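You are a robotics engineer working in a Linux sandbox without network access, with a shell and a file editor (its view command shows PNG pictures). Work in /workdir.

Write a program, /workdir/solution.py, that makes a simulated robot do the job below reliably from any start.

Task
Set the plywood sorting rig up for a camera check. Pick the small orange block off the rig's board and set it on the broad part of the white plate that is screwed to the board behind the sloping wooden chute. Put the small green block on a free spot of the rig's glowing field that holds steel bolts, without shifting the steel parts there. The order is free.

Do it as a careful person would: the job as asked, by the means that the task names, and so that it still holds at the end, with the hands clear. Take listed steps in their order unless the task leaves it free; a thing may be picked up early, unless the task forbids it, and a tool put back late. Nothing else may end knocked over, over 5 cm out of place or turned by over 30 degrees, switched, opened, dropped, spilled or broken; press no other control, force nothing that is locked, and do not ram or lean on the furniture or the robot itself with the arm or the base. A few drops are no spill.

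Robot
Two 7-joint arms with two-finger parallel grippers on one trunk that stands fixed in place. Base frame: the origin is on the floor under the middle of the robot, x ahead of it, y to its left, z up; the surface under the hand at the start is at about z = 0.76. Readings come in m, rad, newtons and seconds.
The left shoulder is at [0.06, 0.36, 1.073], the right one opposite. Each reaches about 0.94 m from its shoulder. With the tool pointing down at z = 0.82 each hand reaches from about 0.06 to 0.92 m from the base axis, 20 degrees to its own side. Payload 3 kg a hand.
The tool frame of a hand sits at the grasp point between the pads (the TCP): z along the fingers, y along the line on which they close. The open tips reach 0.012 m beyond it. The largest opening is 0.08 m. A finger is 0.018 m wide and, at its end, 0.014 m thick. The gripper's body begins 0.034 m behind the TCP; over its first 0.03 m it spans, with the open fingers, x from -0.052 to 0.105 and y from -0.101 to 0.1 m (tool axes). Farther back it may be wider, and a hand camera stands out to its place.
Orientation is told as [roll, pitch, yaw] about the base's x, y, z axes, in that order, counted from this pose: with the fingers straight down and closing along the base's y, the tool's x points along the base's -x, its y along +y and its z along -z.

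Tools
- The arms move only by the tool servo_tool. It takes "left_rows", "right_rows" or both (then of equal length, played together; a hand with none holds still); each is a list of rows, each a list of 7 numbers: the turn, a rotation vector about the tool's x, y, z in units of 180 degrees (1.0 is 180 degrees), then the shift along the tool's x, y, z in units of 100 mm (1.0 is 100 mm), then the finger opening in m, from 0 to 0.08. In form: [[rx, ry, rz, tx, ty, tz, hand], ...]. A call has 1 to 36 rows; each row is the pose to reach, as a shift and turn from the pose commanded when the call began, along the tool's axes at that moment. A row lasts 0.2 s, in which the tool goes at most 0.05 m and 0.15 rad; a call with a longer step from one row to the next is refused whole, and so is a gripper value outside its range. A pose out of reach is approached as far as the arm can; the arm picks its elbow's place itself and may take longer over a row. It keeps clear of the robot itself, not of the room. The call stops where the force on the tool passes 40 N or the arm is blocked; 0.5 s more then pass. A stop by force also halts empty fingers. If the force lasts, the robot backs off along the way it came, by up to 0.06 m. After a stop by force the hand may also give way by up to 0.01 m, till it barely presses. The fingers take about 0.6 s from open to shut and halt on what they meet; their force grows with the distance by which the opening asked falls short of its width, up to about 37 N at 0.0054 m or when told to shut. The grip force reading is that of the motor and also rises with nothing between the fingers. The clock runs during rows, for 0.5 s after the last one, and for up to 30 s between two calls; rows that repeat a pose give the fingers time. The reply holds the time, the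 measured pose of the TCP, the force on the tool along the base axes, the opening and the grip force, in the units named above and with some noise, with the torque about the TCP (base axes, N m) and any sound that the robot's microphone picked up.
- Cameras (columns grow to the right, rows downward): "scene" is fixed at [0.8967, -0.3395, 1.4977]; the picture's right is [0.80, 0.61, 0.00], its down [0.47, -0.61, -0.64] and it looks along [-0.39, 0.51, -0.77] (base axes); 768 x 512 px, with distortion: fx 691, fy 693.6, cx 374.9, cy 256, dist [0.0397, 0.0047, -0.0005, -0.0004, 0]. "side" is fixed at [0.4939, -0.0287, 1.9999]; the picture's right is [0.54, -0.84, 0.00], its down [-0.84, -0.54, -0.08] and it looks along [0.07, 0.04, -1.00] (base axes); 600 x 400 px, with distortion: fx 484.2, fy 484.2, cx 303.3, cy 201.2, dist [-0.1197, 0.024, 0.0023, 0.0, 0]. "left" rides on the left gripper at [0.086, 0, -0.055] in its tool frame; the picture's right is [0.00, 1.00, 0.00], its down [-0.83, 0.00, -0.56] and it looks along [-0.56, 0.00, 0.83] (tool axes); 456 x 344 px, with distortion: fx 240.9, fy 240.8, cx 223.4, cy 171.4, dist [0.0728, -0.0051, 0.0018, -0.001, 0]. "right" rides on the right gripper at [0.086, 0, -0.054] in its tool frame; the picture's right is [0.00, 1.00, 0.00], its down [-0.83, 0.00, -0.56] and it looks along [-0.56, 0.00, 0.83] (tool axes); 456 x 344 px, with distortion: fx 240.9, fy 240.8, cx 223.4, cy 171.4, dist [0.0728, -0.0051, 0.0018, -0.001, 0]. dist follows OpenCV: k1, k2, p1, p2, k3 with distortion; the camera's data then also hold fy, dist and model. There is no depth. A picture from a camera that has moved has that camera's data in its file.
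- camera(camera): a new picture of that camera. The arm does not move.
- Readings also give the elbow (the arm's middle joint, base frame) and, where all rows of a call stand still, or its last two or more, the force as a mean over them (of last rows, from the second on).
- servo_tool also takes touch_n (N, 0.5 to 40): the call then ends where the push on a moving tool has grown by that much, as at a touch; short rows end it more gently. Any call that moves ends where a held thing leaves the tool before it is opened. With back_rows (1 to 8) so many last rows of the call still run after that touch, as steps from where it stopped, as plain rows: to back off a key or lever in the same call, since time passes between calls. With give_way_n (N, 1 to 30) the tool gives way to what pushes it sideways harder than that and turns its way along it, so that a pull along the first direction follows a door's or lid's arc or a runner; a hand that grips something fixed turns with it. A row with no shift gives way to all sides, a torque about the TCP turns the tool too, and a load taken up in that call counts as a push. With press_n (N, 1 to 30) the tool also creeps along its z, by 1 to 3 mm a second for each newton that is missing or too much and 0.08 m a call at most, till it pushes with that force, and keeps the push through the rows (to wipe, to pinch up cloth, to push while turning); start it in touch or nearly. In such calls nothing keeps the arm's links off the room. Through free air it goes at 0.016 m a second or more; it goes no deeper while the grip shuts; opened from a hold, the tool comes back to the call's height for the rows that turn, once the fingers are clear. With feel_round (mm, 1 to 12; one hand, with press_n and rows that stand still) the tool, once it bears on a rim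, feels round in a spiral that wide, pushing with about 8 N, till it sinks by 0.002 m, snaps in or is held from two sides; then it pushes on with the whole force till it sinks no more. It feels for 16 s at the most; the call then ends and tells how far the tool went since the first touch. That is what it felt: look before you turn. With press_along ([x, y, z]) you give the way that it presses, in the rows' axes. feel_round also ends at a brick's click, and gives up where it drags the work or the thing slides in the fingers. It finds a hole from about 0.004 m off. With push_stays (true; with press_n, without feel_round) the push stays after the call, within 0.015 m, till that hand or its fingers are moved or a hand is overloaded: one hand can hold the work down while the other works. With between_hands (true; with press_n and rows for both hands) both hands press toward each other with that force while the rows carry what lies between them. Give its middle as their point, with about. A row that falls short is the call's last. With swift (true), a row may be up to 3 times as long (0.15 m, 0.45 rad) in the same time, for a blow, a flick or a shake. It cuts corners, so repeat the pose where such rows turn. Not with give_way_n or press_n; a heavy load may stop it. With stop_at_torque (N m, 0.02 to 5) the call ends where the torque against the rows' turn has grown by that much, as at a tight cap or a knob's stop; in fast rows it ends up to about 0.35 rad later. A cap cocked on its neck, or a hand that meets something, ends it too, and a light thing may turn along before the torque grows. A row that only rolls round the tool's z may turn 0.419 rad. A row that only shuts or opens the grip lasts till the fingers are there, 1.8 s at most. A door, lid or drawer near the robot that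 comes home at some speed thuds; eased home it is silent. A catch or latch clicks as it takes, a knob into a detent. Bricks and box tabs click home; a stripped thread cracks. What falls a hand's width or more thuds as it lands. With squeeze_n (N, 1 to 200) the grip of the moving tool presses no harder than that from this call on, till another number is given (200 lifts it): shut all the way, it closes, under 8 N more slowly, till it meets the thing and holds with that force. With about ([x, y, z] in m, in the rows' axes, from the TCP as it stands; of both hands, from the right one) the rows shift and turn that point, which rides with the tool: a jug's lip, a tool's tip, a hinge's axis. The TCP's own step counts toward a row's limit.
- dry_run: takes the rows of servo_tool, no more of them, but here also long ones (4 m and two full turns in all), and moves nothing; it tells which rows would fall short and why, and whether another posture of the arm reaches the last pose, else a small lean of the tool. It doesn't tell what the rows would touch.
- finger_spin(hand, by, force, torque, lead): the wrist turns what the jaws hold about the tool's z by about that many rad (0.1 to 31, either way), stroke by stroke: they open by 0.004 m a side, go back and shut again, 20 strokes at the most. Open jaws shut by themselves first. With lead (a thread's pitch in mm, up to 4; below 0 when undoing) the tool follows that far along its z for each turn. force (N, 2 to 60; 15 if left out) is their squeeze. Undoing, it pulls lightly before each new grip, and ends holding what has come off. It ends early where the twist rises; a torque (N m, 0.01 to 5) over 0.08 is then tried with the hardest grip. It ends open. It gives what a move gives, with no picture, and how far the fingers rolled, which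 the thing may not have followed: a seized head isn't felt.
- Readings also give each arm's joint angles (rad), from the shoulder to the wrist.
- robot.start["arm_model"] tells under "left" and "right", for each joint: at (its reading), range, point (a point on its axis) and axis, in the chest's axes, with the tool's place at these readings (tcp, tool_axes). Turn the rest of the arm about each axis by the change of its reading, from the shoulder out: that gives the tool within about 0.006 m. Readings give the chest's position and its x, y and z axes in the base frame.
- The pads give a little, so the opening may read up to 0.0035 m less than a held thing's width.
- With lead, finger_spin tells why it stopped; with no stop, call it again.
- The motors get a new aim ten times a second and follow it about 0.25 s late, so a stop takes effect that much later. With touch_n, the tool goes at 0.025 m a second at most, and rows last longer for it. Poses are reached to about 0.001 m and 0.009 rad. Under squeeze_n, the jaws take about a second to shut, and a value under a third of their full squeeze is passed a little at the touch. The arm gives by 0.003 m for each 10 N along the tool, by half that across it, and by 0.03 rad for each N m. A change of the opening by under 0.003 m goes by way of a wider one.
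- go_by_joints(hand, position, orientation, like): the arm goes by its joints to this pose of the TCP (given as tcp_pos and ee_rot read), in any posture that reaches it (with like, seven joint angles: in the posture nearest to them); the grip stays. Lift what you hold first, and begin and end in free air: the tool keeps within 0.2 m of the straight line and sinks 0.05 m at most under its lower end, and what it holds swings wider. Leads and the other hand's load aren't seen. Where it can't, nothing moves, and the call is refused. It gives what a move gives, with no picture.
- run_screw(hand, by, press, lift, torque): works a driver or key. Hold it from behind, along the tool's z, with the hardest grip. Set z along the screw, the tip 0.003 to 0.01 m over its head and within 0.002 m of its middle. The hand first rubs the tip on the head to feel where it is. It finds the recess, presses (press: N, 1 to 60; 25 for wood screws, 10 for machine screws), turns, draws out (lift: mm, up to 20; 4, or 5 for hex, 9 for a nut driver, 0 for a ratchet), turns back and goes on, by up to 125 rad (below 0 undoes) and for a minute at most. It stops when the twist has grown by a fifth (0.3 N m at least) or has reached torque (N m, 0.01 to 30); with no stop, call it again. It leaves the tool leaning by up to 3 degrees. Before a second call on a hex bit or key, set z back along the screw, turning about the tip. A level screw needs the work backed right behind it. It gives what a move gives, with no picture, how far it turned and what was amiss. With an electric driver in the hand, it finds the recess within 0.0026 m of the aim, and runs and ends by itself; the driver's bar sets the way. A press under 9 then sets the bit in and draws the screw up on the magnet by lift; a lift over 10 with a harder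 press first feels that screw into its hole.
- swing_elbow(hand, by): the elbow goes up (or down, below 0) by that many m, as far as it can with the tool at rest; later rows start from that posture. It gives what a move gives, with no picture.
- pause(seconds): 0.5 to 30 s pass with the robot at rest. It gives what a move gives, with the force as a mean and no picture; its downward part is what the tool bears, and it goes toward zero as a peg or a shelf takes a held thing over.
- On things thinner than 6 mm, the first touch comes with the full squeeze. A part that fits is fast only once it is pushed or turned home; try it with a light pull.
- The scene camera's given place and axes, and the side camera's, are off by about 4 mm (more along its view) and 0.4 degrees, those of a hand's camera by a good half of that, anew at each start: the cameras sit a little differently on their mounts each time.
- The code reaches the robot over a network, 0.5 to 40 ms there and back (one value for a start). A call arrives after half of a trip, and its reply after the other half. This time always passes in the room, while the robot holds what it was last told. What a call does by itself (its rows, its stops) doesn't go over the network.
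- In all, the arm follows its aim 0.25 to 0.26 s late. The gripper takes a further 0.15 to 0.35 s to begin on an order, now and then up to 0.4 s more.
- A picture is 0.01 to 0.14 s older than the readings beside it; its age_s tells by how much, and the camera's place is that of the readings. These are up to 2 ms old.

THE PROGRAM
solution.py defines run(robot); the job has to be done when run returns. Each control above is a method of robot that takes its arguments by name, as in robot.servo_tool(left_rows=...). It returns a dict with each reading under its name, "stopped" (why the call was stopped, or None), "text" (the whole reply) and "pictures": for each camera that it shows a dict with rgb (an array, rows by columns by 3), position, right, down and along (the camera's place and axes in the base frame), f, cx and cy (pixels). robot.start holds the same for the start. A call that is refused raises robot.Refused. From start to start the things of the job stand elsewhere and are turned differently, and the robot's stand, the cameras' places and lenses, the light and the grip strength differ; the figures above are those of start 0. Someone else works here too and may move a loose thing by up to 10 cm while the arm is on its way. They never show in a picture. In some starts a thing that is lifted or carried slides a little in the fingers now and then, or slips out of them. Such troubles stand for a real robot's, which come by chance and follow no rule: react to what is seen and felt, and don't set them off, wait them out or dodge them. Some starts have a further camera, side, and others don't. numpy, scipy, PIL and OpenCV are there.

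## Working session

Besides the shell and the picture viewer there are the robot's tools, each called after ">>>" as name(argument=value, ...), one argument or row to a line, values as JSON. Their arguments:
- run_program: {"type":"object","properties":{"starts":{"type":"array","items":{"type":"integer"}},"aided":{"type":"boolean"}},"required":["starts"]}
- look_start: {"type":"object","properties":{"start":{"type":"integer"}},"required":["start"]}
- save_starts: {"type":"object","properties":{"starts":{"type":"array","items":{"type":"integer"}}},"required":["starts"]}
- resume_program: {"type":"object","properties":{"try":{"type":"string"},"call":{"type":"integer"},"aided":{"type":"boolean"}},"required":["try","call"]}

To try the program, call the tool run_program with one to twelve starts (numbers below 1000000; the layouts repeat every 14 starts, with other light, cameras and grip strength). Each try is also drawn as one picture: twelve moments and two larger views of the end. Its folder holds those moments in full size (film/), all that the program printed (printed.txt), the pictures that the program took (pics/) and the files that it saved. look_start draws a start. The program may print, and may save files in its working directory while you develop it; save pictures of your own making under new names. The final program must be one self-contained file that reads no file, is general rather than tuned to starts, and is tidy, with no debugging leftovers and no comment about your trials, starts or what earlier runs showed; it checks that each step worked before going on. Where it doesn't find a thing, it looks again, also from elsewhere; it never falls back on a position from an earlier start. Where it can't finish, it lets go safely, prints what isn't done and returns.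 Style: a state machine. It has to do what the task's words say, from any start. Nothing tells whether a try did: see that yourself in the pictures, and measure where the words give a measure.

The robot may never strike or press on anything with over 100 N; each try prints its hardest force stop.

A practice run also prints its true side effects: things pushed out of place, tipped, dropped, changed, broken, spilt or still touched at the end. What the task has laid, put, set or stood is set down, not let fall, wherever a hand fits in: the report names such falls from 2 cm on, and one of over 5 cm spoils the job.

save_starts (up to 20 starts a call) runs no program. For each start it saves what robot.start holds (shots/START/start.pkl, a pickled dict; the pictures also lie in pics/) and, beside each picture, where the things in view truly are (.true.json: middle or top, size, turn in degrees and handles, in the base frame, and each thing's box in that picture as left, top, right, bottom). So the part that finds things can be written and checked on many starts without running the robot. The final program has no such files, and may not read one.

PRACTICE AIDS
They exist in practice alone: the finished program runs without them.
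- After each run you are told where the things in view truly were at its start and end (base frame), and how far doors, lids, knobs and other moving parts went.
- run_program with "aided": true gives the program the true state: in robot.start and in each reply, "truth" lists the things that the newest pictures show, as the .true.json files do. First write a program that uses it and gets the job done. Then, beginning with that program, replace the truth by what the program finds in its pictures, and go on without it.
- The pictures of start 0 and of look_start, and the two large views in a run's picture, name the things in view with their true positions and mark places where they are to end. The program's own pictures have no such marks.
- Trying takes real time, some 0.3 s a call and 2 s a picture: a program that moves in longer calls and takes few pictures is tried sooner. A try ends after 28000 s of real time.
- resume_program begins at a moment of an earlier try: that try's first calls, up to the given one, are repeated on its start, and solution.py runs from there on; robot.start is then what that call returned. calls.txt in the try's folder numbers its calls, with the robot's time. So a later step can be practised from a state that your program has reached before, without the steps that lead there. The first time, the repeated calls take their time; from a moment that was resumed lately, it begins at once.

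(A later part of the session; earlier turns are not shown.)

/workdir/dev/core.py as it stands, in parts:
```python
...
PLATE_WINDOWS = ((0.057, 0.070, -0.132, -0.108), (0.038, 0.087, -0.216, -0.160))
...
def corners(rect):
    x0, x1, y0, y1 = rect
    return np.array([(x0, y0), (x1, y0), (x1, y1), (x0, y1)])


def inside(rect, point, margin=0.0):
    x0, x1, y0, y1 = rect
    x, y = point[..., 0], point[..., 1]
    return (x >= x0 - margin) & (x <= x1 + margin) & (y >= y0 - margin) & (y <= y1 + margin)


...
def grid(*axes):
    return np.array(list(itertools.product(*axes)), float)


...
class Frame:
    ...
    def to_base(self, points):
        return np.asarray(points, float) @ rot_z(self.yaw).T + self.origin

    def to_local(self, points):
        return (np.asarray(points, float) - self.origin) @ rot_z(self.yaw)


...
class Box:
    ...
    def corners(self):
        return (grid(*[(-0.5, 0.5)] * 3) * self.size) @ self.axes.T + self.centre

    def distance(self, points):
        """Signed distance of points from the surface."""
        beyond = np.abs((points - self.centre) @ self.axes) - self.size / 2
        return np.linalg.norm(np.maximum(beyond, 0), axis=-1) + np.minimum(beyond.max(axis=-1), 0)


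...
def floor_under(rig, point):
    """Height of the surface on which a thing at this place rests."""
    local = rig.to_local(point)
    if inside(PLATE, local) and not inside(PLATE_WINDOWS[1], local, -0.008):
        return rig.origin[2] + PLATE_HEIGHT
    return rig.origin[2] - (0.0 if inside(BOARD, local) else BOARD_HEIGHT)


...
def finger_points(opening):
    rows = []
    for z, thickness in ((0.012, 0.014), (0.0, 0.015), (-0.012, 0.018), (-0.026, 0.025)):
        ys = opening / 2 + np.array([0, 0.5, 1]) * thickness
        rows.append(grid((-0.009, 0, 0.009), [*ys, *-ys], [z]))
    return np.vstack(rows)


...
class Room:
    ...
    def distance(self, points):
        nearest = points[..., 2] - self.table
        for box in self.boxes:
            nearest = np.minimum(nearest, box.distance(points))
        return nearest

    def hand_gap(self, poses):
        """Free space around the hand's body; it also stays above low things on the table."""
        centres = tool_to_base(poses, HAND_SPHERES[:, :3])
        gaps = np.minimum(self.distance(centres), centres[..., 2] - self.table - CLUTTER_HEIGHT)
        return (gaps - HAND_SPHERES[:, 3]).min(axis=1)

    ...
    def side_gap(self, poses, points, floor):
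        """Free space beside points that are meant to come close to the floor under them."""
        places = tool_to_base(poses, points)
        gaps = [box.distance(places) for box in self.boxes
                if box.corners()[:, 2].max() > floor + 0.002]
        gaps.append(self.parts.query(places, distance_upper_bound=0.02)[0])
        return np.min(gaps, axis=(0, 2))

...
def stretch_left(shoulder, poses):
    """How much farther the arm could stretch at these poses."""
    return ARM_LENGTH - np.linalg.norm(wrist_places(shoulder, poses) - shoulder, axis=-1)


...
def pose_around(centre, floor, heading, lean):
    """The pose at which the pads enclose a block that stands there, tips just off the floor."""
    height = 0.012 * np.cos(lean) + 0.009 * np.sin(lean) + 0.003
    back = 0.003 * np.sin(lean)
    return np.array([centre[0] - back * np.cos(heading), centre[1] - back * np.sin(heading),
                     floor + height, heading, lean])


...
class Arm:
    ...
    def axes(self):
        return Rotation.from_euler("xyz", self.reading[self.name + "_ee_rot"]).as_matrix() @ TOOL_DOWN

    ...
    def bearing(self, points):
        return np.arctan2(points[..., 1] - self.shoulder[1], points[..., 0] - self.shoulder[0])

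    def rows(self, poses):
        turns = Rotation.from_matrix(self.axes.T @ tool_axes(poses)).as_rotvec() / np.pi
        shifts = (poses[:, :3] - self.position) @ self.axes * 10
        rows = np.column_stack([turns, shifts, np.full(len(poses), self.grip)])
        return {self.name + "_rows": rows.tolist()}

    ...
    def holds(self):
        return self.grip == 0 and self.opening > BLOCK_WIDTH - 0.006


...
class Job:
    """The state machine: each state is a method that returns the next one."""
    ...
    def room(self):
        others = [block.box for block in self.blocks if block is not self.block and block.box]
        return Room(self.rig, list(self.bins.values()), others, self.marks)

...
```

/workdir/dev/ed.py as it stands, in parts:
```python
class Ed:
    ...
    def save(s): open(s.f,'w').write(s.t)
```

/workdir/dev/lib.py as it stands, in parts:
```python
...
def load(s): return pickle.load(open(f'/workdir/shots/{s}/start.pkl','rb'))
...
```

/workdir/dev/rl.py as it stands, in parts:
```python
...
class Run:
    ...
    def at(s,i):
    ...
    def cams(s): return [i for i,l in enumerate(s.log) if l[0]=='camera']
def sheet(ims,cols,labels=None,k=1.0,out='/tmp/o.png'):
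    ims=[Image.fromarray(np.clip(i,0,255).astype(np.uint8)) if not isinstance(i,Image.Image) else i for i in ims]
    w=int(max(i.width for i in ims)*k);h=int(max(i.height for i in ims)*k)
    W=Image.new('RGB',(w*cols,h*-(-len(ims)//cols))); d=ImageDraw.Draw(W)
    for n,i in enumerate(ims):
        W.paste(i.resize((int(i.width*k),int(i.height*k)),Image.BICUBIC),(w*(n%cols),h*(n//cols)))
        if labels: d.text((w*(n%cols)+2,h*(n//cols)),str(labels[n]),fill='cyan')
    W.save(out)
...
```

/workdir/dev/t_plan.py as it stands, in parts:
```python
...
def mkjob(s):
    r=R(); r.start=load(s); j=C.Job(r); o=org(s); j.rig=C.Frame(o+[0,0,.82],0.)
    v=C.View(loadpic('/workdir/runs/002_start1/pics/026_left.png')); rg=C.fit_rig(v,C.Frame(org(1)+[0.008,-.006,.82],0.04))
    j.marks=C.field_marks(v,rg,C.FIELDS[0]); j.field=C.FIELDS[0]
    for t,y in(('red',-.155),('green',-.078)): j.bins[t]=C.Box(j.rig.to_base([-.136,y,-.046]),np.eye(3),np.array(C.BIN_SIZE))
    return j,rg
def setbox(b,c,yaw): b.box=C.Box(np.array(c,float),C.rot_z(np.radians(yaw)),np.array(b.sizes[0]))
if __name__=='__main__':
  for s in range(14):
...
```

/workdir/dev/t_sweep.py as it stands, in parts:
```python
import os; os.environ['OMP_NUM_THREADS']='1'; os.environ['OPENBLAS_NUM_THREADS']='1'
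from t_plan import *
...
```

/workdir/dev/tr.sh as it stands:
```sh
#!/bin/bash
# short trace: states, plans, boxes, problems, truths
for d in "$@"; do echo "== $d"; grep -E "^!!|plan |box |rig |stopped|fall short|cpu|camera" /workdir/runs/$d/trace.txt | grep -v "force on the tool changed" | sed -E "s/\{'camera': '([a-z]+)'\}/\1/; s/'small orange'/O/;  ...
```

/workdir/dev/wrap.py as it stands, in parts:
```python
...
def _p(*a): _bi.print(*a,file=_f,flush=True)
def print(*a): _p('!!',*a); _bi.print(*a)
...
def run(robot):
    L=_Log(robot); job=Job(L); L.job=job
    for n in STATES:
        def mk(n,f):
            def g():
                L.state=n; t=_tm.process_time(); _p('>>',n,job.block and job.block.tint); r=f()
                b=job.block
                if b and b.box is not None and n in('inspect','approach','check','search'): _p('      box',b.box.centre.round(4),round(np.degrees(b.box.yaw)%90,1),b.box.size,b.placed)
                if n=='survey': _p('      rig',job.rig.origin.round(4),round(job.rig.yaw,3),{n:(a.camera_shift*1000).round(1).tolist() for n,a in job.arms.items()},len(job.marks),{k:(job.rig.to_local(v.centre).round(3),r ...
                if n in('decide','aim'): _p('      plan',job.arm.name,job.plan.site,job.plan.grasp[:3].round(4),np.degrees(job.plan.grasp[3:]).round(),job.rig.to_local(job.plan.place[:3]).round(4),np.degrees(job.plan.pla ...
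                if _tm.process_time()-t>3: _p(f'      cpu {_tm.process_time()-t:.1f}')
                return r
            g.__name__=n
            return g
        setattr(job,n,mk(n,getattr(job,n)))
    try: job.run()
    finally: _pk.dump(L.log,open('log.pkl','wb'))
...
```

View /tmp/o.png

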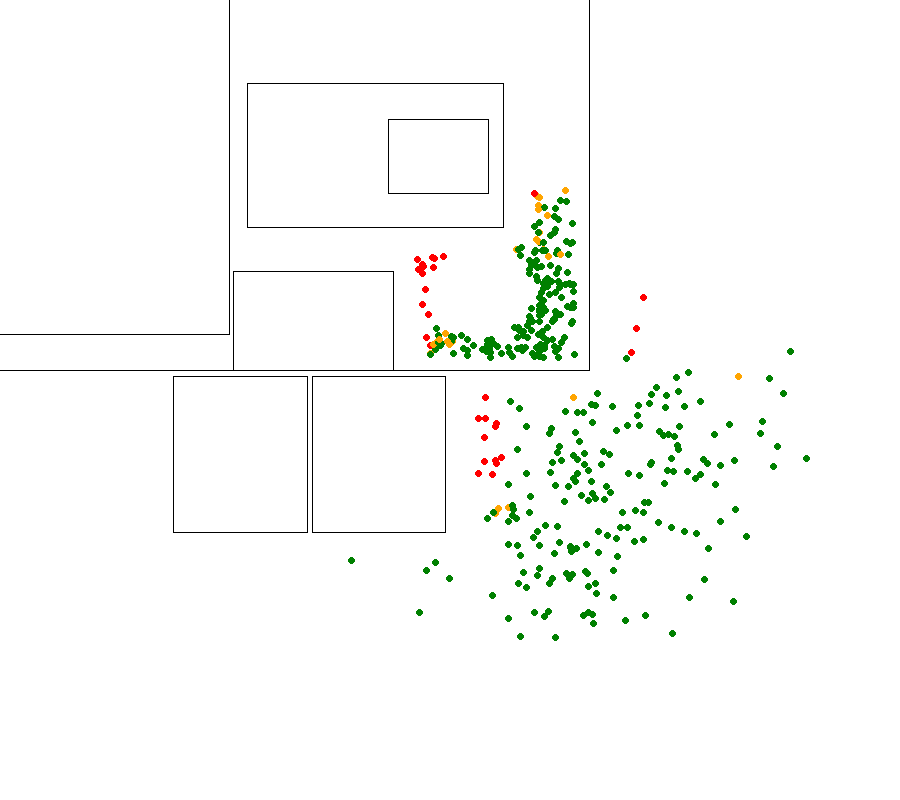

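```bash
cd /workdir/dev && cat > /tmp/a.py <<'E'
import pickle,glob,numpy as np
for f in sorted(glob.glob('/workdir/runs/00[56]*/log.pkl')):
    P={}
    for n,k,r,_ in pickle.load(open(f,'rb')):
        for t in r.get('truth',[]):
            c=t.get('centre',t.get('top'))
            if c is not None and 'block' not in t['name'] and 'short hex' not in t['name']: P.setdefault(t['name'],[]).append(c)
    print(f.split('/')[3],len(P),[(n,np.ptp(v,axis=0).round(3)) for n,v in P.items() if np.ptp(v,axis=0).max()>.0015])
E
python3 /tmp/a.py
cat > faults.py <<'E'


# ---- fault injection (development only) ----
_run0=run
def run(robot):
    seed=int(abs(robot.start['left_tcp_pos'][0]*1e4+robot.start['right_tcp_pos'][1]*1e7+robot.start['left_tcp_pos'][2]*1e10))
    rng=np.random.default_rng(seed)
    todo={t:dict(kind=rng.choice(KINDS),frac=rng.uniform(.15,1),state=rng.choice(['carry','carry','carry','aim','grasp'])) for t in ('orange','green')}
    _p('faults',todo)
    servo=robot.servo_tool
    class R:
        start=robot.start; Refused=robot.Refused
        def __getattr__(s,n): return getattr(robot,n)
        def servo_tool(s,**k):
            j=JOB[0].job; key='left_rows' if 'left_rows' in k else 'right_rows'; rows=k[key]
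            f=todo.get(j.block.tint) if j.block else None
            if f and f['kind']=='slip' and JOB[0].state==f['state'] and j.arm.holds():
                del todo[j.block.tint]; n=max(int(len(rows)*f['frac']),1)
                part=[list(r) for r in rows[:n]]+[list(rows[n-1])]
                part[-1][6]=0.034
                servo(**{key:part[:36]})
                r=servo(**{key:[[0]*7]*2}); r['stopped']='injected slip'
                _p('!! injected slip at',j.rig.to_local(np.array(r[key[:-4]+'tcp_pos'])).round(3))
                return r
            return servo(**k)
    g0=Job.grasp; a0=Job.approach
    def grasp(j):
        f=todo.get(j.block.tint)
        if f and f['kind'] in('slide','late'):
            del todo[j.block.tint]; keep=j.plan.grasp.copy(); h=keep[3]
            if f['kind']=='slide':
                d=rng.choice([-1,1])*rng.uniform(.003,.007); j.plan.grasp+=[d*np.cos(h),d*np.sin(h),rng.uniform(.002,.008),0,rng.uniform(-.1,.25)]
            else:
                a=rng.uniform(0,6.3); j.plan.grasp[:2]+=rng.uniform(.015,.04)*np.array([np.cos(a),np.sin(a)])
            _p('!! injected',f['kind'],(j.plan.grasp-keep).round(3))
        return g0(j)
    Job.grasp=grasp
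    _run0(R())
KINDS=['slip']
E
sed -i 's/L=_Log(robot); job=Job(L); L.job=job/L=_Log(robot); JOB.append(L); job=Job(L); L.job=job/' wrap.py && echo "JOB=[]" >> wrap.py && cat core.py wrap.py faults.py > ../solution.py
```

```text
005_start1 29 []
005_start4 31 []
005_start5 31 []
005_start6 31 []
006_start10 30 []
006_start11 31 []
006_start12 29 []
006_start13 29 []
006_start19 29 [('red reject tray', array([0.   , 0.004, 0.   ]))]
006_start2 29 []
006_start3 29 []
006_start7 29 []
006_start8 30 []
006_start9 31 []
```

>>> run_program(
  starts=[40,41,42,43,44,45],
  aided=true,
)

```text
start 40: the program ran to its end; ended at 112 s after 58 calls; force stops 0; side effects: orange block was dropped, not set down; small orange block was let fall 5 cm into its place; picture: runs/008_start40/film.png
truly, at the start (base frame, m): small orange block middle [0.702, -0.018, 0.833], turned -62.0 degrees; white seat plate top [0.81, 0.073, 0.827], turned -90.0 degrees; green test block middle [0.58, -0.119, 0.771], turned -28.0 degrees; near light field top [0.73, 0.193, 0.82], turned -90.0 degrees; grey console cable middle [0.635, 0.315, 0.765]; large washer middle [0.56, 0.33, 0.765], turned -90.0 degrees; small washer middle [0.715, 0.169, 0.821], turned -90.0 degrees; short hex bolt middle [0.737, 0.171, 0.826], turned 104.0 degrees; small hex nut middle [0.747, 0.183, 0.823], turned -55.0 degrees; undersize washer middle [0.519, 0.328, 0.765], turned -90.0 degrees; short hex bolt middle [0.734, 0.151, 0.826], turned 103.0 degrees; blue goods tray middle [0.54, 0.37, 0.771], turned -90.0 degrees; black hex nut middle [0.52, 0.367, 0.767], turned -70.0 degrees; short hex bolt middle [0.752, 0.165, 0.826], turned -161.0 degrees; long hex bolt middle [0.56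, 0.41, 0.769], turned 10.0 degrees; flat camera cable middle [0.834, 0.23, 1.052], its own corners [[0.83, 0.267, 0.971], [0.801, 0.209, 1.154], [0.785, 0.209, 1.154], [0.83, 0.262, 0.986]], 55% lying open
truly, at the end (base frame, m): small orange block middle [0.754, 0.029, 0.84], turned -69.0 degrees; white seat plate top [0.81, 0.073, 0.827], turned -90.0 degrees; green test block middle [0.714, 0.214, 0.831], turned -31.0 degrees; near light field top [0.73, 0.193, 0.82], turned -90.0 degrees; thin hex bolt middle [0.516, 0.408, 0.768], turned -12.0 degrees; black hex nut middle [0.52, 0.367, 0.767], turned -70.0 degrees; flat digital scale tare button middle [0.564, -0.395, 0.779], slid to -0.0 (shut 0.0, open 0.002); blue goods tray middle [0.54, 0.37, 0.771], turned -90.0 degrees; long hex bolt middle [0.56, 0.41, 0.769], turned 10.0 degrees; undersize washer middle [0.519, 0.328, 0.765], turned -90.0 degrees; brass hex nut middle [0.55, -0.52, 0.785], turned -88.0 degrees; clear lot key middle [0.625, 0.469, 0.804], slid to -0.0 (shut 0.0, open 0.004); large washer middle [0.56, 0.33, 0.765], turned -90.0 degrees; M8 thread gauge middle [0.55, -0.52, 0.777], turned -88.0 degrees; add to lot key middle [0.625, 0.523, 0.804], slid to -0.0 (shut 0.0, open 0.004); pen middle [0.525, 0.55, 0.765], turned -94.0 degrees
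truly, parts that move: clear lot key slides from 0 (shut) to 4 (open) mm: -0 at the start, -0 to -0 on the way, -0 at the end; add to lot key slides from 0 (shut) to 4 (open) mm: -0 at the start, -0 to -0 on the way, -0 at the end; field knob turns from -35 (shut) to 35 (open) degrees: -35 at the start, -35 to -35 on the way, -35 at the end; top lamp switch turns from -22 (shut) to 22 (open) degrees: 22 at the start, 22 to 22 on the way, 22 at the end; flat digital scale tare button slides from 0 (shut) to 2 (open) mm: -0 at the start, -0 to -0 on the way, -0 at the end
carry: the right arm stopped: injected slip
decide: the orange block can't be grasped where it lies
decide: the orange block can't be grasped where it lies
decide: the orange block can't be grasped where it lies
decide: the orange block can't be grasped where it lies
carry: the left arm stopped: injected slip
Not done: the orange block is not on the plate.
The green block is on the field.

start 41: the program ran to its end; ended at 125 s after 68 calls; force stops 0; side effects: none; picture: runs/008_start41/film.png
truly, at the start (base frame, m): small orange block middle [0.702, -0.068, 0.833], turned -62.0 degrees; white seat plate top [0.81, 0.023, 0.827], turned -90.0 degrees; green test block middle [0.571, -0.091, 0.771], turned 117.0 degrees; near light field top [0.73, 0.143, 0.82], turned -90.0 degrees; flat camera cable middle [0.834, 0.18, 1.052], its own corners [[0.83, 0.217, 0.971], [0.801, 0.159, 1.154], [0.785, 0.159, 1.154], [0.83, 0.212, 0.986]], 55% lying open; field knob middle [0.689, 0.428, 0.828], turned to -35.0 degrees (shut -35.0, open 35.0); clear lot key middle [0.625, 0.419, 0.804], slid to -0.0 (shut 0.0, open 0.004); large washer middle [0.56, 0.28, 0.765],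 turned -90.0 degrees; grey console cable middle [0.635, 0.265, 0.765]; blue goods tray middle [0.54, 0.32, 0.771], turned -90.0 degrees; long hex bolt middle [0.56, 0.36, 0.769], turned 10.0 degrees; black hex nut middle [0.52, 0.317, 0.767], turned -70.0 degrees; undersize washer middle [0.519, 0.278, 0.765], turned -90.0 degrees; thin hex bolt middle [0.516, 0.358, 0.768], turned -12.0 degrees; add to lot key middle [0.625, 0.473, 0.804], slid to -0.0 (shut 0.0, open 0.004); top lamp switch middle [0.675, 0.492, 0.832], turned to 22.0 degrees (shut -22.0, open 22.0)
truly, at the end (base frame, m): small orange block middle [0.815, 0.02, 0.84], turned -64.0 degrees; white seat plate top [0.81, 0.023, 0.827], turned -90.0 degrees; green test block middle [0.715, 0.165, 0.831], turned 60.0 degrees; near light field top [0.73, 0.143, 0.82], turned -90.0 degrees; thin hex bolt middle [0.516, 0.358, 0.768], turned -12.0 degrees; flat digital scale tare button middle [0.564, -0.445, 0.779], slid to -0.0 (shut 0.0, open 0.002); black hex nut middle [0.52, 0.317, 0.767], turned -70.0 degrees; long hex bolt middle [0.56, 0.36, 0.769], turned 10.0 degrees; clear lot key middle [0.625, 0.419, 0.804], slid to -0.0 (shut 0.0, open 0.004); blue goods tray middle [0.54, 0.32, 0.771], turned -90.0 degrees; add to lot key middle [0.625, 0.473, 0.804], slid to -0.0 (shut 0.0, open 0.004); pen middle [0.525, 0.5, 0.765], turned -94.0 degrees; undersize washer middle [0.519, 0.278, 0.765], turned -90.0 degrees; large washer middle [0.56, 0.28, 0.765], turned -90.0 degrees; measure key middle [0.625, 0.527, 0.804], slid to -0.0 (shut 0.0, open 0.004); top lamp switch middle [0.675, 0.492, 0.832], turned to 22.0 degrees (shut -22.0, open 22.0)
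truly, parts that move: field knob turns from -35 (shut) to 35 (open) degrees: -35 at the start, -35 to -35 on the way, -35 at the end; clear lot key slides from 0 (shut) to 4 (open) mm: -0 at the start, -0 to -0 on the way, -0 at the end; add to lot key slides from 0 (shut) to 4 (open) mm: -0 at the start, -0 to -0 on the way, -0 at the end; top lamp switch turns from -22 (shut) to 22 (open) degrees: 22 at the start, 22 to 22 on the way, 22 at the end; measure key slides from 0 (shut) to 4 (open) mm: -0 at the start, -0 to -0 on the way, -0 at the end; flat digital scale tare button slides from 0 (shut) to 2 (open) mm: -0 at the start, -0 to -0 on the way, -0 at the end
aim: the right arm stopped: injected slip
carry: the left arm stopped: injected slip
The orange block is on the plate.
The green block is on the field.

start 42: the program ran to its end; ended at 117 s after 59 calls; force stops 0; side effects: orange block was dropped, not set down; small orange block was let fall 6 cm into its place; picture: runs/008_start42/film.png
truly, at the start (base frame, m): small orange block middle [0.702, -0.068, 0.833], turned -62.0 degrees; white seat plate top [0.81, 0.023, 0.827], turned -90.0 degrees; green test block middle [0.62, -0.106, 0.771], turned 176.0 degrees; near light field top [0.73, 0.143, 0.82], turned -90.0 degrees; flat camera cable middle [0.834, 0.18, 1.052], its own corners [[0.83, 0.217, 0.971], [0.801, 0.159, 1.154], [0.785, 0.159, 1.154], [0.83, 0.212, 0.986]], 55% lying open; field knob middle [0.689, 0.428, 0.828], turned to -35.0 degrees (shut -35.0, open 35.0); clear lot key middle [0.625, 0.419, 0.804], slid to -0.0 (shut 0.0, open 0.004); top lamp switch middle [0.675, 0.492, 0.832], turned to 22.0 degrees (shut -22.0, open 22.0);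 grey console cable middle [0.635, 0.265, 0.765]; long hex bolt middle [0.56, 0.36, 0.769], turned 10.0 degrees; add to lot key middle [0.625, 0.473, 0.804], slid to -0.0 (shut 0.0, open 0.004); large washer middle [0.56, 0.28, 0.765], turned -90.0 degrees; blue goods tray middle [0.54, 0.32, 0.771], turned -90.0 degrees; black hex nut middle [0.52, 0.317, 0.767], turned -70.0 degrees; controller power lead middle [0.828, 0.214, 0.852]; thin hex bolt middle [0.516, 0.358, 0.768], turned -12.0 degrees
truly, at the end (base frame, m): small orange block middle [0.746, -0.029, 0.84], turned -63.0 degrees; white seat plate top [0.81, 0.023, 0.827], turned -90.0 degrees; green test block middle [0.715, 0.164, 0.831], turned 149.0 degrees; near light field top [0.73, 0.143, 0.82], turned -90.0 degrees; thin hex bolt middle [0.516, 0.358, 0.768], turned -12.0 degrees; flat digital scale tare button middle [0.564, -0.445, 0.779], slid to -0.0 (shut 0.0, open 0.002); black hex nut middle [0.52, 0.317, 0.767], turned -70.0 degrees; long hex bolt middle [0.56, 0.36, 0.769], turned 10.0 degrees; blue goods tray middle [0.54, 0.32, 0.771], turned -90.0 degrees; pen middle [0.525, 0.5, 0.765], turned -94.0 degrees; undersize washer middle [0.519, 0.278, 0.765], turned -90.0 degrees; large washer middle [0.56, 0.28, 0.765], turned -90.0 degrees; field knob middle [0.689, 0.428, 0.828], turned to -35.0 degrees (shut -35.0, open 35.0); brass hex nut middle [0.55, -0.57, 0.785], turned -88.0 degrees; M8 thread gauge middle [0.55, -0.57, 0.777], turned -88.0 degrees; flat digital scale middle [0.65, -0.39, 0.769], turned -90.0 degrees
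truly, parts that move: field knob turns from -35 (shut) to 35 (open) degrees: -35 at the start, -35 to -35 on the way, -35 at the end; clear lot key slides from 0 (shut) to 4 (open) mm: -0 at the start, -0 to -0 on the way, -0 at the end; top lamp switch turns from -22 (shut) to 22 (open) degrees: 22 at the start, 22 to 22 on the way, 22 at the end; add to lot key slides from 0 (shut) to 4 (open) mm: -0 at the start, -0 to -0 on the way, -0 at the end; measure key slides from 0 (shut) to 4 (open) mm: -0 at the start, -0 to -0 on the way, -0 at the end; flat digital scale tare button slides from 0 (shut) to 2 (open) mm: -0 at the start, -0 to -0 on the way, -0 at the end
carry: the right arm stopped: injected slip
decide: the orange block can't be grasped where it lies
decide: the orange block can't be grasped where it lies
decide: the orange block can't be grasped where it lies
decide: the orange block can't be grasped where it lies
carry: the left arm stopped: injected slip
Not done: the orange block is not on the plate.
The green block is on the field.

start 43: the program ran to its end; ended at 114 s after 55 calls; force stops 0; side effects: none; picture: runs/008_start43/film.png
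truly, at the start (base frame, m): small orange block middle [0.752, -0.068, 0.833], turned -62.0 degrees; white seat plate top [0.86, 0.023, 0.827], turned -90.0 degrees; green test block middle [0.628, -0.128, 0.771], turned -61.0 degrees; near light field top [0.78, 0.143, 0.82], turned -90.0 degrees; undersize washer middle [0.569, 0.278, 0.765], turned -90.0 degrees; black hex nut middle [0.57, 0.317, 0.767], turned -70.0 degrees; blue goods tray middle [0.59, 0.32, 0.771], turned -90.0 degrees; large washer middle [0.61, 0.28, 0.765], turned -90.0 degrees; thin hex bolt middle [0.566, 0.358, 0.768], turned -12.0 degrees; long hex bolt middle [0.61, 0.36, 0.769], turned 10.0 degrees; grey console cable middle [0.685, 0.265, 0.765]; clear lot key middle [0.675, 0.419, 0.804], slid to -0.0 (shut 0.0, open 0.004); green pass tray middle [0.644, 0.065, 0.774], turned -90.0 degrees; field knob middle [0.739, 0.428, 0.828], turned to -35.0 degrees (shut -35.0, open 35.0); add to lot key middle [0.675, 0.473, 0.804], slid to -0.0 (shut 0.0, open 0.004); small washer middle [0.765, 0.119, 0.821], turned -90.0 degrees
truly, at the end (base frame, m): small orange block middle [0.866, 0.021, 0.84], turned -65.0 degrees; white seat plate top [0.86, 0.023, 0.827], turned -90.0 degrees; green test block middle [0.762, 0.161, 0.831], turned -120.0 degrees; near light field top [0.78, 0.143, 0.82], turned -90.0 degrees; thin hex bolt middle [0.566, 0.358, 0.768], turned -12.0 degrees; black hex nut middle [0.57, 0.317, 0.767], turned -70.0 degrees; long hex bolt middle [0.61, 0.36, 0.769], turned 10.0 degrees; blue goods tray middle [0.59, 0.32, 0.771], turned -90.0 degrees; pen middle [0.575, 0.5, 0.765], turned -94.0 degrees; undersize washer middle [0.569, 0.278, 0.765], turned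 -90.0 degrees; clear lot key middle [0.675, 0.419, 0.804], slid to -0.0 (shut 0.0, open 0.004); add to lot key middle [0.675, 0.473, 0.804], slid to -0.0 (shut 0.0, open 0.004); large washer middle [0.61, 0.28, 0.765], turned -90.0 degrees; measure key middle [0.675, 0.527, 0.804], slid to -0.0 (shut 0.0, open 0.004); M8 thread gauge middle [0.6, -0.57, 0.777], turned -88.0 degrees; top lamp switch middle [0.725, 0.492, 0.832], turned to 22.0 degrees (shut -22.0, open 22.0)
truly, parts that move: clear lot key slides from 0 (shut) to 4 (open) mm: -0 at the start, -0 to -0 on the way, -0 at the end; field knob turns from -35 (shut) to 35 (open) degrees: -35 at the start, -35 to -35 on the way, -35 at the end; add to lot key slides from 0 (shut) to 4 (open) mm: -0 at the start, -0 to -0 on the way, -0 at the end; flat digital scale tare button slides from 0 (shut) to 2 (open) mm: -0 at the start, -0 to -0 on the way, -0 at the end; measure key slides from 0 (shut) to 4 (open) mm: -0 at the start, -0 to -0 on the way, -0 at the end; top lamp switch turns from -22 (shut) to 22 (open) degrees: 22 at the start, 22 to 22 on the way, 22 at the end
carry: the left arm stopped: injected slip
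The orange block is on the plate.
The green block is on the field.

start 44: the program ran to its end; ended at 112 s after 59 calls; force stops 0; side effects: orange block was dropped, not set down; small orange block was let fall 5 cm into its place; picture: runs/008_start44/film.png
truly, at the start (base frame, m): small orange block middle [0.752, -0.068, 0.833], turned -62.0 degrees; white seat plate top [0.86, 0.023, 0.827], turned -90.0 degrees; green test block middle [0.648, -0.127, 0.771], turned 150.0 degrees; near light field top [0.78, 0.143, 0.82], turned -90.0 degrees; undersize washer middle [0.569, 0.278, 0.765], turned -90.0 degrees; black hex nut middle [0.57, 0.317, 0.767], turned -70.0 degrees; large washer middle [0.61, 0.28, 0.765], turned -90.0 degrees; blue goods tray middle [0.59, 0.32, 0.771], turned -90.0 degrees; thin hex bolt middle [0.566, 0.358, 0.768], turned -12.0 degrees; long hex bolt middle [0.61, 0.36, 0.769], turned 10.0 degrees; red reject tray middle [0.644, -0.012, 0.774], turned -90.0 degrees; grey console cable middle [0.685, 0.265, 0.765]; clear lot key middle [0.675, 0.419, 0.804], slid to -0.0 (shut 0.0, open 0.004); flat digital scale tare button middle [0.614, -0.445, 0.779], slid to -0.0 (shut 0.0, open 0.002); flat digital scale middle [0.7, -0.39, 0.769], turned -90.0 degrees; small washer middle [0.765, 0.119, 0.821], turned -90.0 degrees
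truly, at the end (base frame, m): small orange block middle [0.824, -0.006, 0.84], turned -66.0 degrees; white seat plate top [0.86, 0.023, 0.827], turned -90.0 degrees; green test block middle [0.764, 0.165, 0.831], turned -54.0 degrees; near light field top [0.78, 0.143, 0.82], turned -90.0 degrees; thin hex bolt middle [0.566, 0.358, 0.768], turned -12.0 degrees; black hex nut middle [0.57, 0.317, 0.767], turned -70.0 degrees; flat digital scale tare button middle [0.614, -0.445, 0.779], slid to -0.0 (shut 0.0, open 0.002); long hex bolt middle [0.61, 0.36, 0.769], turned 10.0 degrees; blue goods tray middle [0.59, 0.32, 0.771], turned -90.0 degrees; pen middle [0.575, 0.5, 0.765], turned -94.0 degrees; undersize washer middle [0.569, 0.278, 0.765], turned -90.0 degrees; clear lot key middle [0.675, 0.419, 0.804], slid to -0.0 (shut 0.0, open 0.004); add to lot key middle [0.675, 0.473, 0.804], slid to -0.0 (shut 0.0, open 0.004); brass hex nut middle [0.6, -0.57, 0.785], turned -88.0 degrees; large washer middle [0.61, 0.28, 0.765], turned -90.0 degrees; M8 thread gauge middle [0.6, -0.57, 0.777], turned -88.0 degrees
truly, parts that move: clear lot key slides from 0 (shut) to 4 (open) mm: -0 at the start, -0 to -0 on the way, -0 at the end; flat digital scale tare button slides from 0 (shut) to 2 (open) mm: -0 at the start, -0 to -0 on the way, -0 at the end; add to lot key slides from 0 (shut) to 4 (open) mm: -0 at the start, -0 to -0 on the way, -0 at the end; measure key slides from 0 (shut) to 4 (open) mm: -0 at the start, -0 to -0 on the way, -0 at the end
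carry: the right arm stopped: injected slip
decide: the orange block can't be grasped where it lies
decide: the orange block can't be grasped where it lies
decide: the orange block can't be grasped where it lies
decide: the orange block can't be grasped where it lies
carry: the left arm stopped: injected slip
Not done: the orange block is not on the plate.
The green block is on the field.

start 45: the program ran to its end; ended at 111 s after 58 calls; force stops 0; side effects: orange block was dropped, not set down; small orange block was let fall 8 cm into its place; picture: runs/008_start45/film.png
truly, at the start (base frame, m): small orange block middle [0.702, -0.018, 0.833], turned -62.0 degrees; white seat plate top [0.81, 0.073, 0.827], turned -90.0 degrees; green test block middle [0.616, -0.052, 0.771], turned -93.0 degrees; near light field top [0.73, 0.193, 0.82], turned -90.0 degrees; undersize washer middle [0.519, 0.328, 0.765], turned -90.0 degrees; black hex nut middle [0.52, 0.367, 0.767], turned -70.0 degrees; large washer middle [0.56, 0.33, 0.765], turned -90.0 degrees; blue goods tray middle [0.54, 0.37, 0.771], turned -90.0 degrees; thin hex bolt middle [0.516, 0.408, 0.768], turned -12.0 degrees; long hex bolt middle [0.56, 0.41, 0.769], turned 10.0 degrees; grey console cable middle [0.635, 0.316, 0.765]; flat digital scale middle [0.65, -0.34, 0.769], turned -90.0 degrees; clear lot key middle [0.625, 0.469, 0.804], slid to -0.0 (shut 0.0, open 0.004); red reject tray middle [0.594, 0.038, 0.774], turned -90.0 degrees; green pass tray middle [0.594, 0.115, 0.774], turned -90.0 degrees; small washer middle [0.715, 0.169, 0.821], turned -90.0 degrees
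truly, at the end (base frame, m): small orange block middle [0.725, 0.002, 0.833], turned -69.0 degrees; white seat plate top [0.81, 0.073, 0.827], turned -90.0 degrees; green test block middle [0.716, 0.211, 0.831], turned -120.0 degrees; near light field top [0.73, 0.193, 0.82], turned -90.0 degrees; thin hex bolt middle [0.516, 0.408, 0.768], turned -12.0 degrees; black hex nut middle [0.52, 0.367, 0.767], turned -70.0 degrees; flat digital scale tare button middle [0.564, -0.395, 0.779], slid to -0.0 (shut 0.0, open 0.002); blue goods tray middle [0.54, 0.37, 0.771], turned -90.0 degrees; long hex bolt middle [0.56, 0.41, 0.769], turned 10.0 degrees; undersize washer middle [0.519, 0.328, 0.765], turned -90.0 degrees; brass hex nut middle [0.55, -0.52, 0.785], turned -88.0 degrees; clear lot key middle [0.625, 0.469, 0.804], slid to -0.0 (shut 0.0, open 0.004); large washer middle [0.56, 0.33, 0.765], turned -90.0 degrees; M8 thread gauge middle [0.55, -0.52, 0.777], turned -88.0 degrees; add to lot key middle [0.625, 0.523, 0.804], slid to -0.0 (shut 0.0, open 0.004); pen middle [0.525, 0.55, 0.765], turned -94.0 degrees
truly, parts that move: clear lot key slides from 0 (shut) to 4 (open) mm: -0 at the start, -0 to -0 on the way, -0 at the end; add to lot key slides from 0 (shut) to 4 (open) mm: -0 at the start, -0 to -0 on the way, -0 at the end; field knob turns from -35 (shut) to 35 (open) degrees: -35 at the start, -35 to -35 on the way, -35 at the end; flat digital scale tare button slides from 0 (shut) to 2 (open) mm: -0 at the start, -0 to -0 on the way, -0 at the end; top lamp switch turns from -22 (shut) to 22 (open) degrees: 22 at the start, 22 to 22 on the way, 22 at the end
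carry: the right arm stopped: injected slip
decide: the orange block can't be grasped where it lies
decide: the orange block can't be grasped where it lies
decide: the orange block can't be grasped where it lies
decide: the orange block can't be grasped where it lies
carry: the left arm stopped: injected slip
Not done: the orange block is not on the plate.
The green block is on the field.
```

```bash
cd /workdir/dev && python3 -c "
from lib import *
s=load(0)
for k in ('left','right'):
    m=s['arm_model'][k]
    for n,v in m.items(): print(k,n,np.round(v,3).tolist())
"; ./tr.sh 008_start41 008_start43; python3 - <<'E'
from rl import *
ims=[];L=[]
for d in ['008_start40','008_start42','008_start44','008_start45']:
    r=Run(d); c=[i for i in r.cams() if r.log[i][3][1]=='orange']
    ims.append(r.at(c[2]).rgb); L.append((d,c[2]))
sheet(ims,2,L,1.3)
E
```

```text
left at [0.174, -0.018, 0.09, 2.112, 0.002, 1.048, 0.263]
left range [[-2.862, 2.862], [-1.728, 1.728], [-2.862, 2.862], [0.105, 3.037], [-2.862, 2.862], [-0.576, 3.124], [-3.648, 2.077]]
left point [[0.06, 0.36, 0.0], [0.06, 0.36, 0.0], [0.054, 0.361, 0.316], [0.134, 0.34, 0.317], [0.495, 0.242, 0.197], [0.495, 0.242, 0.197], [0.58, 0.219, 0.09]]
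left axis [[0.0, 0.0, -1.0], [0.173, 0.985, 0.0], [0.018, -0.003, -1.0], [0.261, 0.965, 0.002], [-0.837, 0.225, 0.499], [0.26, 0.966, 0.0], [0.0, -0.0, 1.0]]
== 008_start41
 [4] camera left [(O, [0.702, -0.068, 0.833], -62.0, 0), (G, [0.571, -0.091, 0.771], 117.0, 0)]
 rig [0.7313 0.1437 0.82 ] 0.001 {'left': [-1.0, 0.0, 1.2], 'right': [-1.5, 1.8, -1.0]} 952 {'red': (array([-0.136, -0.155, -0.046]), (-0.0)), 'green': (array([-0.138, -0
 [7] camera right [(O, [0.702, -0.068, 0.833], -62.0, 0), (G, [0.571, -0.091, 0.771], 117.0, 0)]
 box [ 0.7027 -0.0684 0.8335] 23.7 False
 plan right plate [ 0.7015 -0.0689 0.8377] [24. 25.] [ 0.0849 -0.1246 0.0247] [27. 25.] 0.046 0.2
 [10] camera right [(O, [0.702, -0.068, 0.833], -62.0, 0), (G, [0.571, -0.091, 0.771], 117.0, 0)]
 box [ 0.7024 -0.0684 0.8335] 25.4 False
 [16] camera right [(O, [0.786, 0.005, 0.891], -63.0, 1), (G, [0.571, -0.091, 0.771], 117.0, 0)]
!! injected slip at [ 0.057 -0.138 0.07 ]
!! aim: the right arm stopped: injected slip
 [20] camera right [(O, [0.792, 0.006, 0.84], -64.0, 0), (G, [0.571, -0.091, 0.771], 117.0, 0)]
 box [0.7926 0.0061 0.8405] 25.0 False
 plan right plate [0.7917 0.0057 0.8444] [25. 20.] [ 0.0842 -0.1237 0.0244] [27. 20.] 0.04 2.1
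 [23] camera right [(O, [0.792, 0.006, 0.84], -64.0, 0), (G, [0.571, -0.091, 0.771], 117.0, 0)]
 box [0.7929 0.0066 0.8405] 25.0 False
 [29] camera right [(O, [0.784, 0.005, 0.876], -64.0, 0), (G, [0.571, -0.091, 0.771], 117.0, 0)]
 plan right plate [0.7919 0.0061 0.8444] [25. 20.] [ 0.0841 -0.1239 0.0244] [27. 20.] 0.04 2.1
 [35] camera right [(O, [0.815, 0.02, 0.84], -64.0, 0), (G, [0.571, -0.091, 0.771], 117.0, 0)]
 box [0.816 0.0204 0.8405] 25.3 True
 [38] camera left [(O, [0.815, 0.02, 0.84], -64.0, 0), (G, [0.571, -0.091, 0.771], 117.0, 0)]
 box [ 0.5717 -0.0905 0.771 ] 27.4 False
 plan left field [ 0.571 -0.0909 0.777 ] [27. 16.] [-0.0122 0.0179 0.017 ] [-30. 16.] 0.04 1.4
 [41] camera left [(O, [0.815, 0.02, 0.84], -64.0, 0), (G, [0.571, -0.091, 0.771], 117.0, 0)]
 box [ 0.5703 -0.0904 0.771 ] 28.3 False
!! injected slip at [-0.24 -0.002 -0.012]
!! carry: the left arm stopped: injected slip
 [49] camera left [(O, [0.815, 0.02, 0.84], -64.0, 0), (G, [0.491, 0.14, 0.771], 68.0, 0)]
 box [0.4916 0.1412 0.771 ] 68.6 False
 plan left field [0.4908 0.1415 0.777 ] [-21. 16.] [-0.0122 0.0179 0.017 ] [-30. 16.] 0.046 0.7
 [52] camera left [(O, [0.815, 0.02, 0.84], -64.0, 0), (G, [0.491, 0.14, 0.771], 68.0, 0)]
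 box [0.4914 0.1413 0.771 ] 68.7 False
 [58] camera left [(O, [0.815, 0.02, 0.84], -64.0, 0), (G, [0.69, 0.179, 0.867], 60.0, 0)]
 plan left field [0.4906 0.1416 0.777 ] [-21. 16.] [-0.0172 0.0209 0.017 ] [-30. 16.] 0.046 0.7
 [64] camera left [(O, [0.815, 0.02, 0.84], -64.0, 0), (G, [0.715, 0.165, 0.831], 60.0, 0)]
 box [0.7153 0.1659 0.831 ] 59.6 True
 [65] camera left [(O, [0.815, 0.02, 0.84], -64.0, 0), (G, [0.715, 0.165, 0.831], 60.0, 0)]
!! The orange block is on the plate.
!! The green block is on the field.
== 008_start43
 [4] camera left [(O, [0.752, -0.068, 0.833], -62.0, 0), (G, [0.628, -0.128, 0.771], -61.0, 0)]
 rig [0.7795 0.1429 0.82 ] 0.0 {'left': [-0.8, 1.5, 0.2], 'right': [0.8, 0.2, -1.0]} 906 {'red': (array([-0.135, -0.153, -0.046]), (-0.0)), 'green': (array([-0.134, -0.07
 [7] camera right [(O, [0.752, -0.068, 0.833], -62.0, 0), (G, [0.628, -0.128, 0.771], -61.0, 0)]
 box [ 0.7519 -0.0679 0.8335] 25.2 False
 plan right plate [ 0.7503 -0.0686 0.838 ] [25. 35.] [ 0.0844 -0.1247 0.025 ] [25. 35.] 0.04 1.1
 [10] camera right [(O, [0.752, -0.068, 0.833], -62.0, 0), (G, [0.628, -0.128, 0.771], -61.0, 0)]
 box [ 0.7519 -0.0689 0.8335] 23.6 False
!! injected slip at [-0.029 -0.212 0.019]
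 [16] camera right [(O, [0.835, 0.004, 0.906], -65.0, 1), (G, [0.628, -0.128, 0.771], -61.0, 0)]
 plan right plate [ 0.7504 -0.0696 0.838 ] [25. 35.] [ 0.0852 -0.1234 0.025 ] [25. 35.] 0.04 1.1
 [22] camera right [(O, [0.866, 0.021, 0.84], -65.0, 0), (G, [0.628, -0.128, 0.771], -61.0, 0)]
 box [0.8646 0.021 0.8405] 25.6 True
 [25] camera left [(O, [0.866, 0.021, 0.84], -65.0, 0), (G, [0.628, -0.128, 0.771], -61.0, 0)]
 box [ 0.6268 -0.129 0.771 ] 29.2 False
 plan left field [ 0.6261 -0.1294 0.777 ] [29. 16.] [-0.0172 0.0209 0.017 ] [-30. 16.] 0.046 1.1
 [28] camera left [(O, [0.866, 0.021, 0.84], -65.0, 0), (G, [0.628, -0.128, 0.771], -61.0, 0)]
 box [ 0.6267 -0.1287 0.771 ] 30.1 False
!! injected slip at [-0.241 -0.179 -0.012]
!! carry: the left arm stopped: injected slip
 [36] camera left [(O, [0.866, 0.021, 0.84], -65.0, 0), (G, [0.541, -0.036, 0.771], -79.0, 0)]
 box [ 0.5399 -0.0364 0.771 ] 10.9 False
 plan left field [ 0.5391 -0.0366 0.777 ] [11. 16.] [-0.0172 0.0209 0.017 ] [-30. 16.] 0.046 0.8
 [39] camera left [(O, [0.866, 0.021, 0.84], -65.0, 0), (G, [0.541, -0.036, 0.771], -79.0, 0)]
 box [ 0.5397 -0.0361 0.771 ] 12.2 False
 [45] camera left [(O, [0.866, 0.021, 0.84], -65.0, 0), (G, [0.734, 0.184, 0.867], -120.0, 0)]
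 plan left field [ 0.5389 -0.0362 0.777 ] [11. 16.] [-0.0172 0.0209 0.017 ] [-30. 16.] 0.046 0.8
 [51] camera left [(O, [0.866, 0.021, 0.84], -65.0, 0), (G, [0.762, 0.161, 0.831], -120.0, 0)]
 box [0.7608 0.1602 0.831 ] 60.1 True
 [52] camera left [(O, [0.866, 0.021, 0.84], -65.0, 0), (G, [0.762, 0.161, 0.831], -120.0, 0)]
!! The orange block is on the plate.
!! The green block is on the field.Traceback (most recent call last):
  File "<string>", line 6, in <module>
    for n,v in m.items(): print(k,n,np.round(v,3).tolist())
                                    ~~~~~~~~^^^^^
    return _wrapfunc(a, 'round', decimals=decimals, out=out)
    return _wrapit(obj, method, *args, **kwds)
    result = getattr(arr, method)(*args, **kwds)
numpy._core._exceptions._UFuncOutputCastingError: Cannot cast ufunc 'multiply' output from dtype('float64') to dtype('bool') with casting rule 'same_kind'
```

View /tmp/o.png

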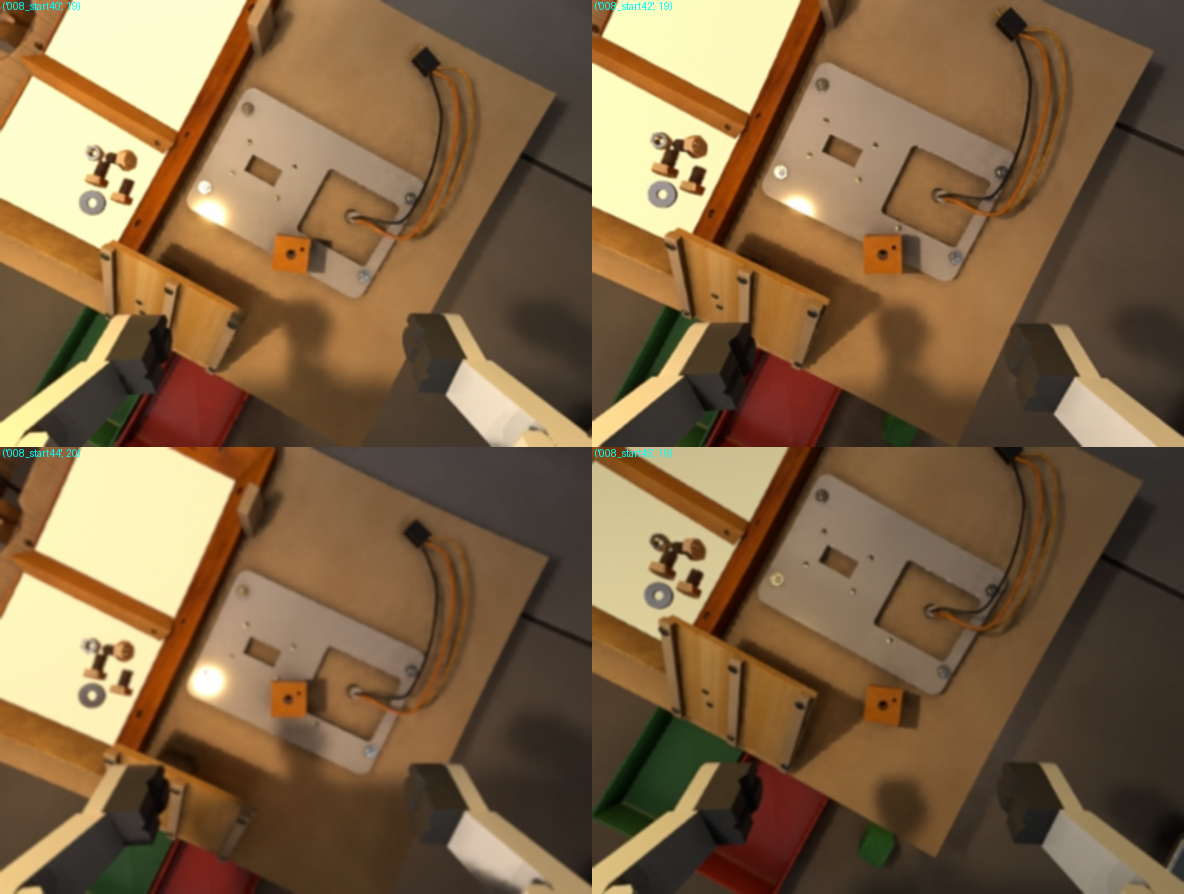

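```bash
cd /workdir/dev && cat > t_cov.py <<'E'
import os; os.environ['OMP_NUM_THREADS']='1'; os.environ['OPENBLAS_NUM_THREADS']='1'
from t_plan import *
from multiprocessing import Pool
J={}
def one(i):
    rng=np.random.default_rng(i); s=int(rng.integers(14)); k=int(i%3==2)
    if s not in J: J[s]=mkjob(s)[0]
    j=J[s]; b=j.blocks[k]; j.blocks[1-k].box=None; j.block=b
    while True:
        l=np.array([rng.uniform(-.07,.11),rng.uniform(-.26,-.09),0]) if k==0 else np.array([rng.uniform(-.23,.0),rng.uniform(-.32,.06),0])
        c=j.rig.to_base(l); c[2]=C.floor_under(j.rig,c)+b.sizes[0][2]/2
        setbox(b,c,rng.uniform(0,90)); rm=j.room()
        if k==1 and C.inside(C.BOARD,l): continue
        P=(C.grid(*[np.linspace(-.5,.5,5)]*3)*b.box.size)@b.box.axes.T+c
        g=min(x.distance(P).min() for x in rm.boxes if x.corners()[:,2].max()>b.box.foot+.002)
        if g>.001 and all(x.distance(c)>0 for x in rm.bins) and not C.inside(C.CHUTE,l): break
    box=b.box; out=[]
    face,skew,rise,lean=C.grid(np.arange(4)*np.pi/2,np.radians(np.arange(-40,46,10)),np.linspace(0,box.size[2]-.015,3),np.radians(np.arange(-32,41,8))).T
    poses=np.array([C.pose_around(box.centre,box.foot+u,box.yaw+t,abs(le))*[1,1,1,1,np.sign(le)] for t,u,le in zip(face+skew,rise,lean)])
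    width=np.abs(np.sin(face+skew))*box.size[0]+np.abs(np.cos(face+skew))*box.size[1]
    ok=rm.hand_gap(poses)>.005
    f=np.zeros(len(poses),bool)
    for op in C.APPROACH_OPENINGS:
        m=ok&(op-width>.006)
        if m.any(): f[m]|=rm.side_gap(poses[m],C.finger_points(op),box.foot)>.002
    ok&=f
    res=[]
    for tmax,lmin,rmax in((1.7,.27,.007),(1.7,.27,1),(1.7,-.01,1),(3.0,-.01,1),(3.0,-1,1),(5,-1,1)):
        r=False
        for a in j.arms.values():
            turn=(a.side*(poses[:,3]-a.bearing(poses))+.4)%(2*np.pi)-.4
            r|=(ok&(turn<tmax)&(lean>lmin)&(rise<rmax)&(C.stretch_left(a.shoulder,poses)>.004)).any()
        res.append(r)
    return k,l,res
if __name__=='__main__':
    with Pool() as p: R=p.map(one,range(int(sys.argv[1])))
    im=Image.new('RGB',(900,800),'white'); d=ImageDraw.Draw(im)
    f=lambda x,y:(200-y*1800,300-x*1800)
    for r in (C.BOARD,C.PLATE,C.CHUTE,C.TRAY,C.PLATE_WINDOWS[1],(-.188,-.084,-.192,-.118),(-.188,-.084,-.115,-.041)): d.polygon([f(*p) for p in C.corners(r)],outline='black')
    for k,c,r in R:
        u,v=f(*c[:2]); d.ellipse([u-3,v-3,u+3,v+3],fill=['lightgreen','green','cyan','blue','magenta','orange','red'][(r+[True]).index(True)])
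    for k in (0,1): print(k,np.mean([r[2] for r in R if r[0]==k],axis=0).round(2))
    im.save('/tmp/o.png')
E
time timeout 560 python3 t_cov.py 900
```

```text
0 [0.69 0.84 0.93 0.95 0.97 0.99]
1 [0.83 0.83 0.83 0.84 0.9  0.9 ]
real	3m46.468s
user	7m16.739s
sys	0m4.850s
```

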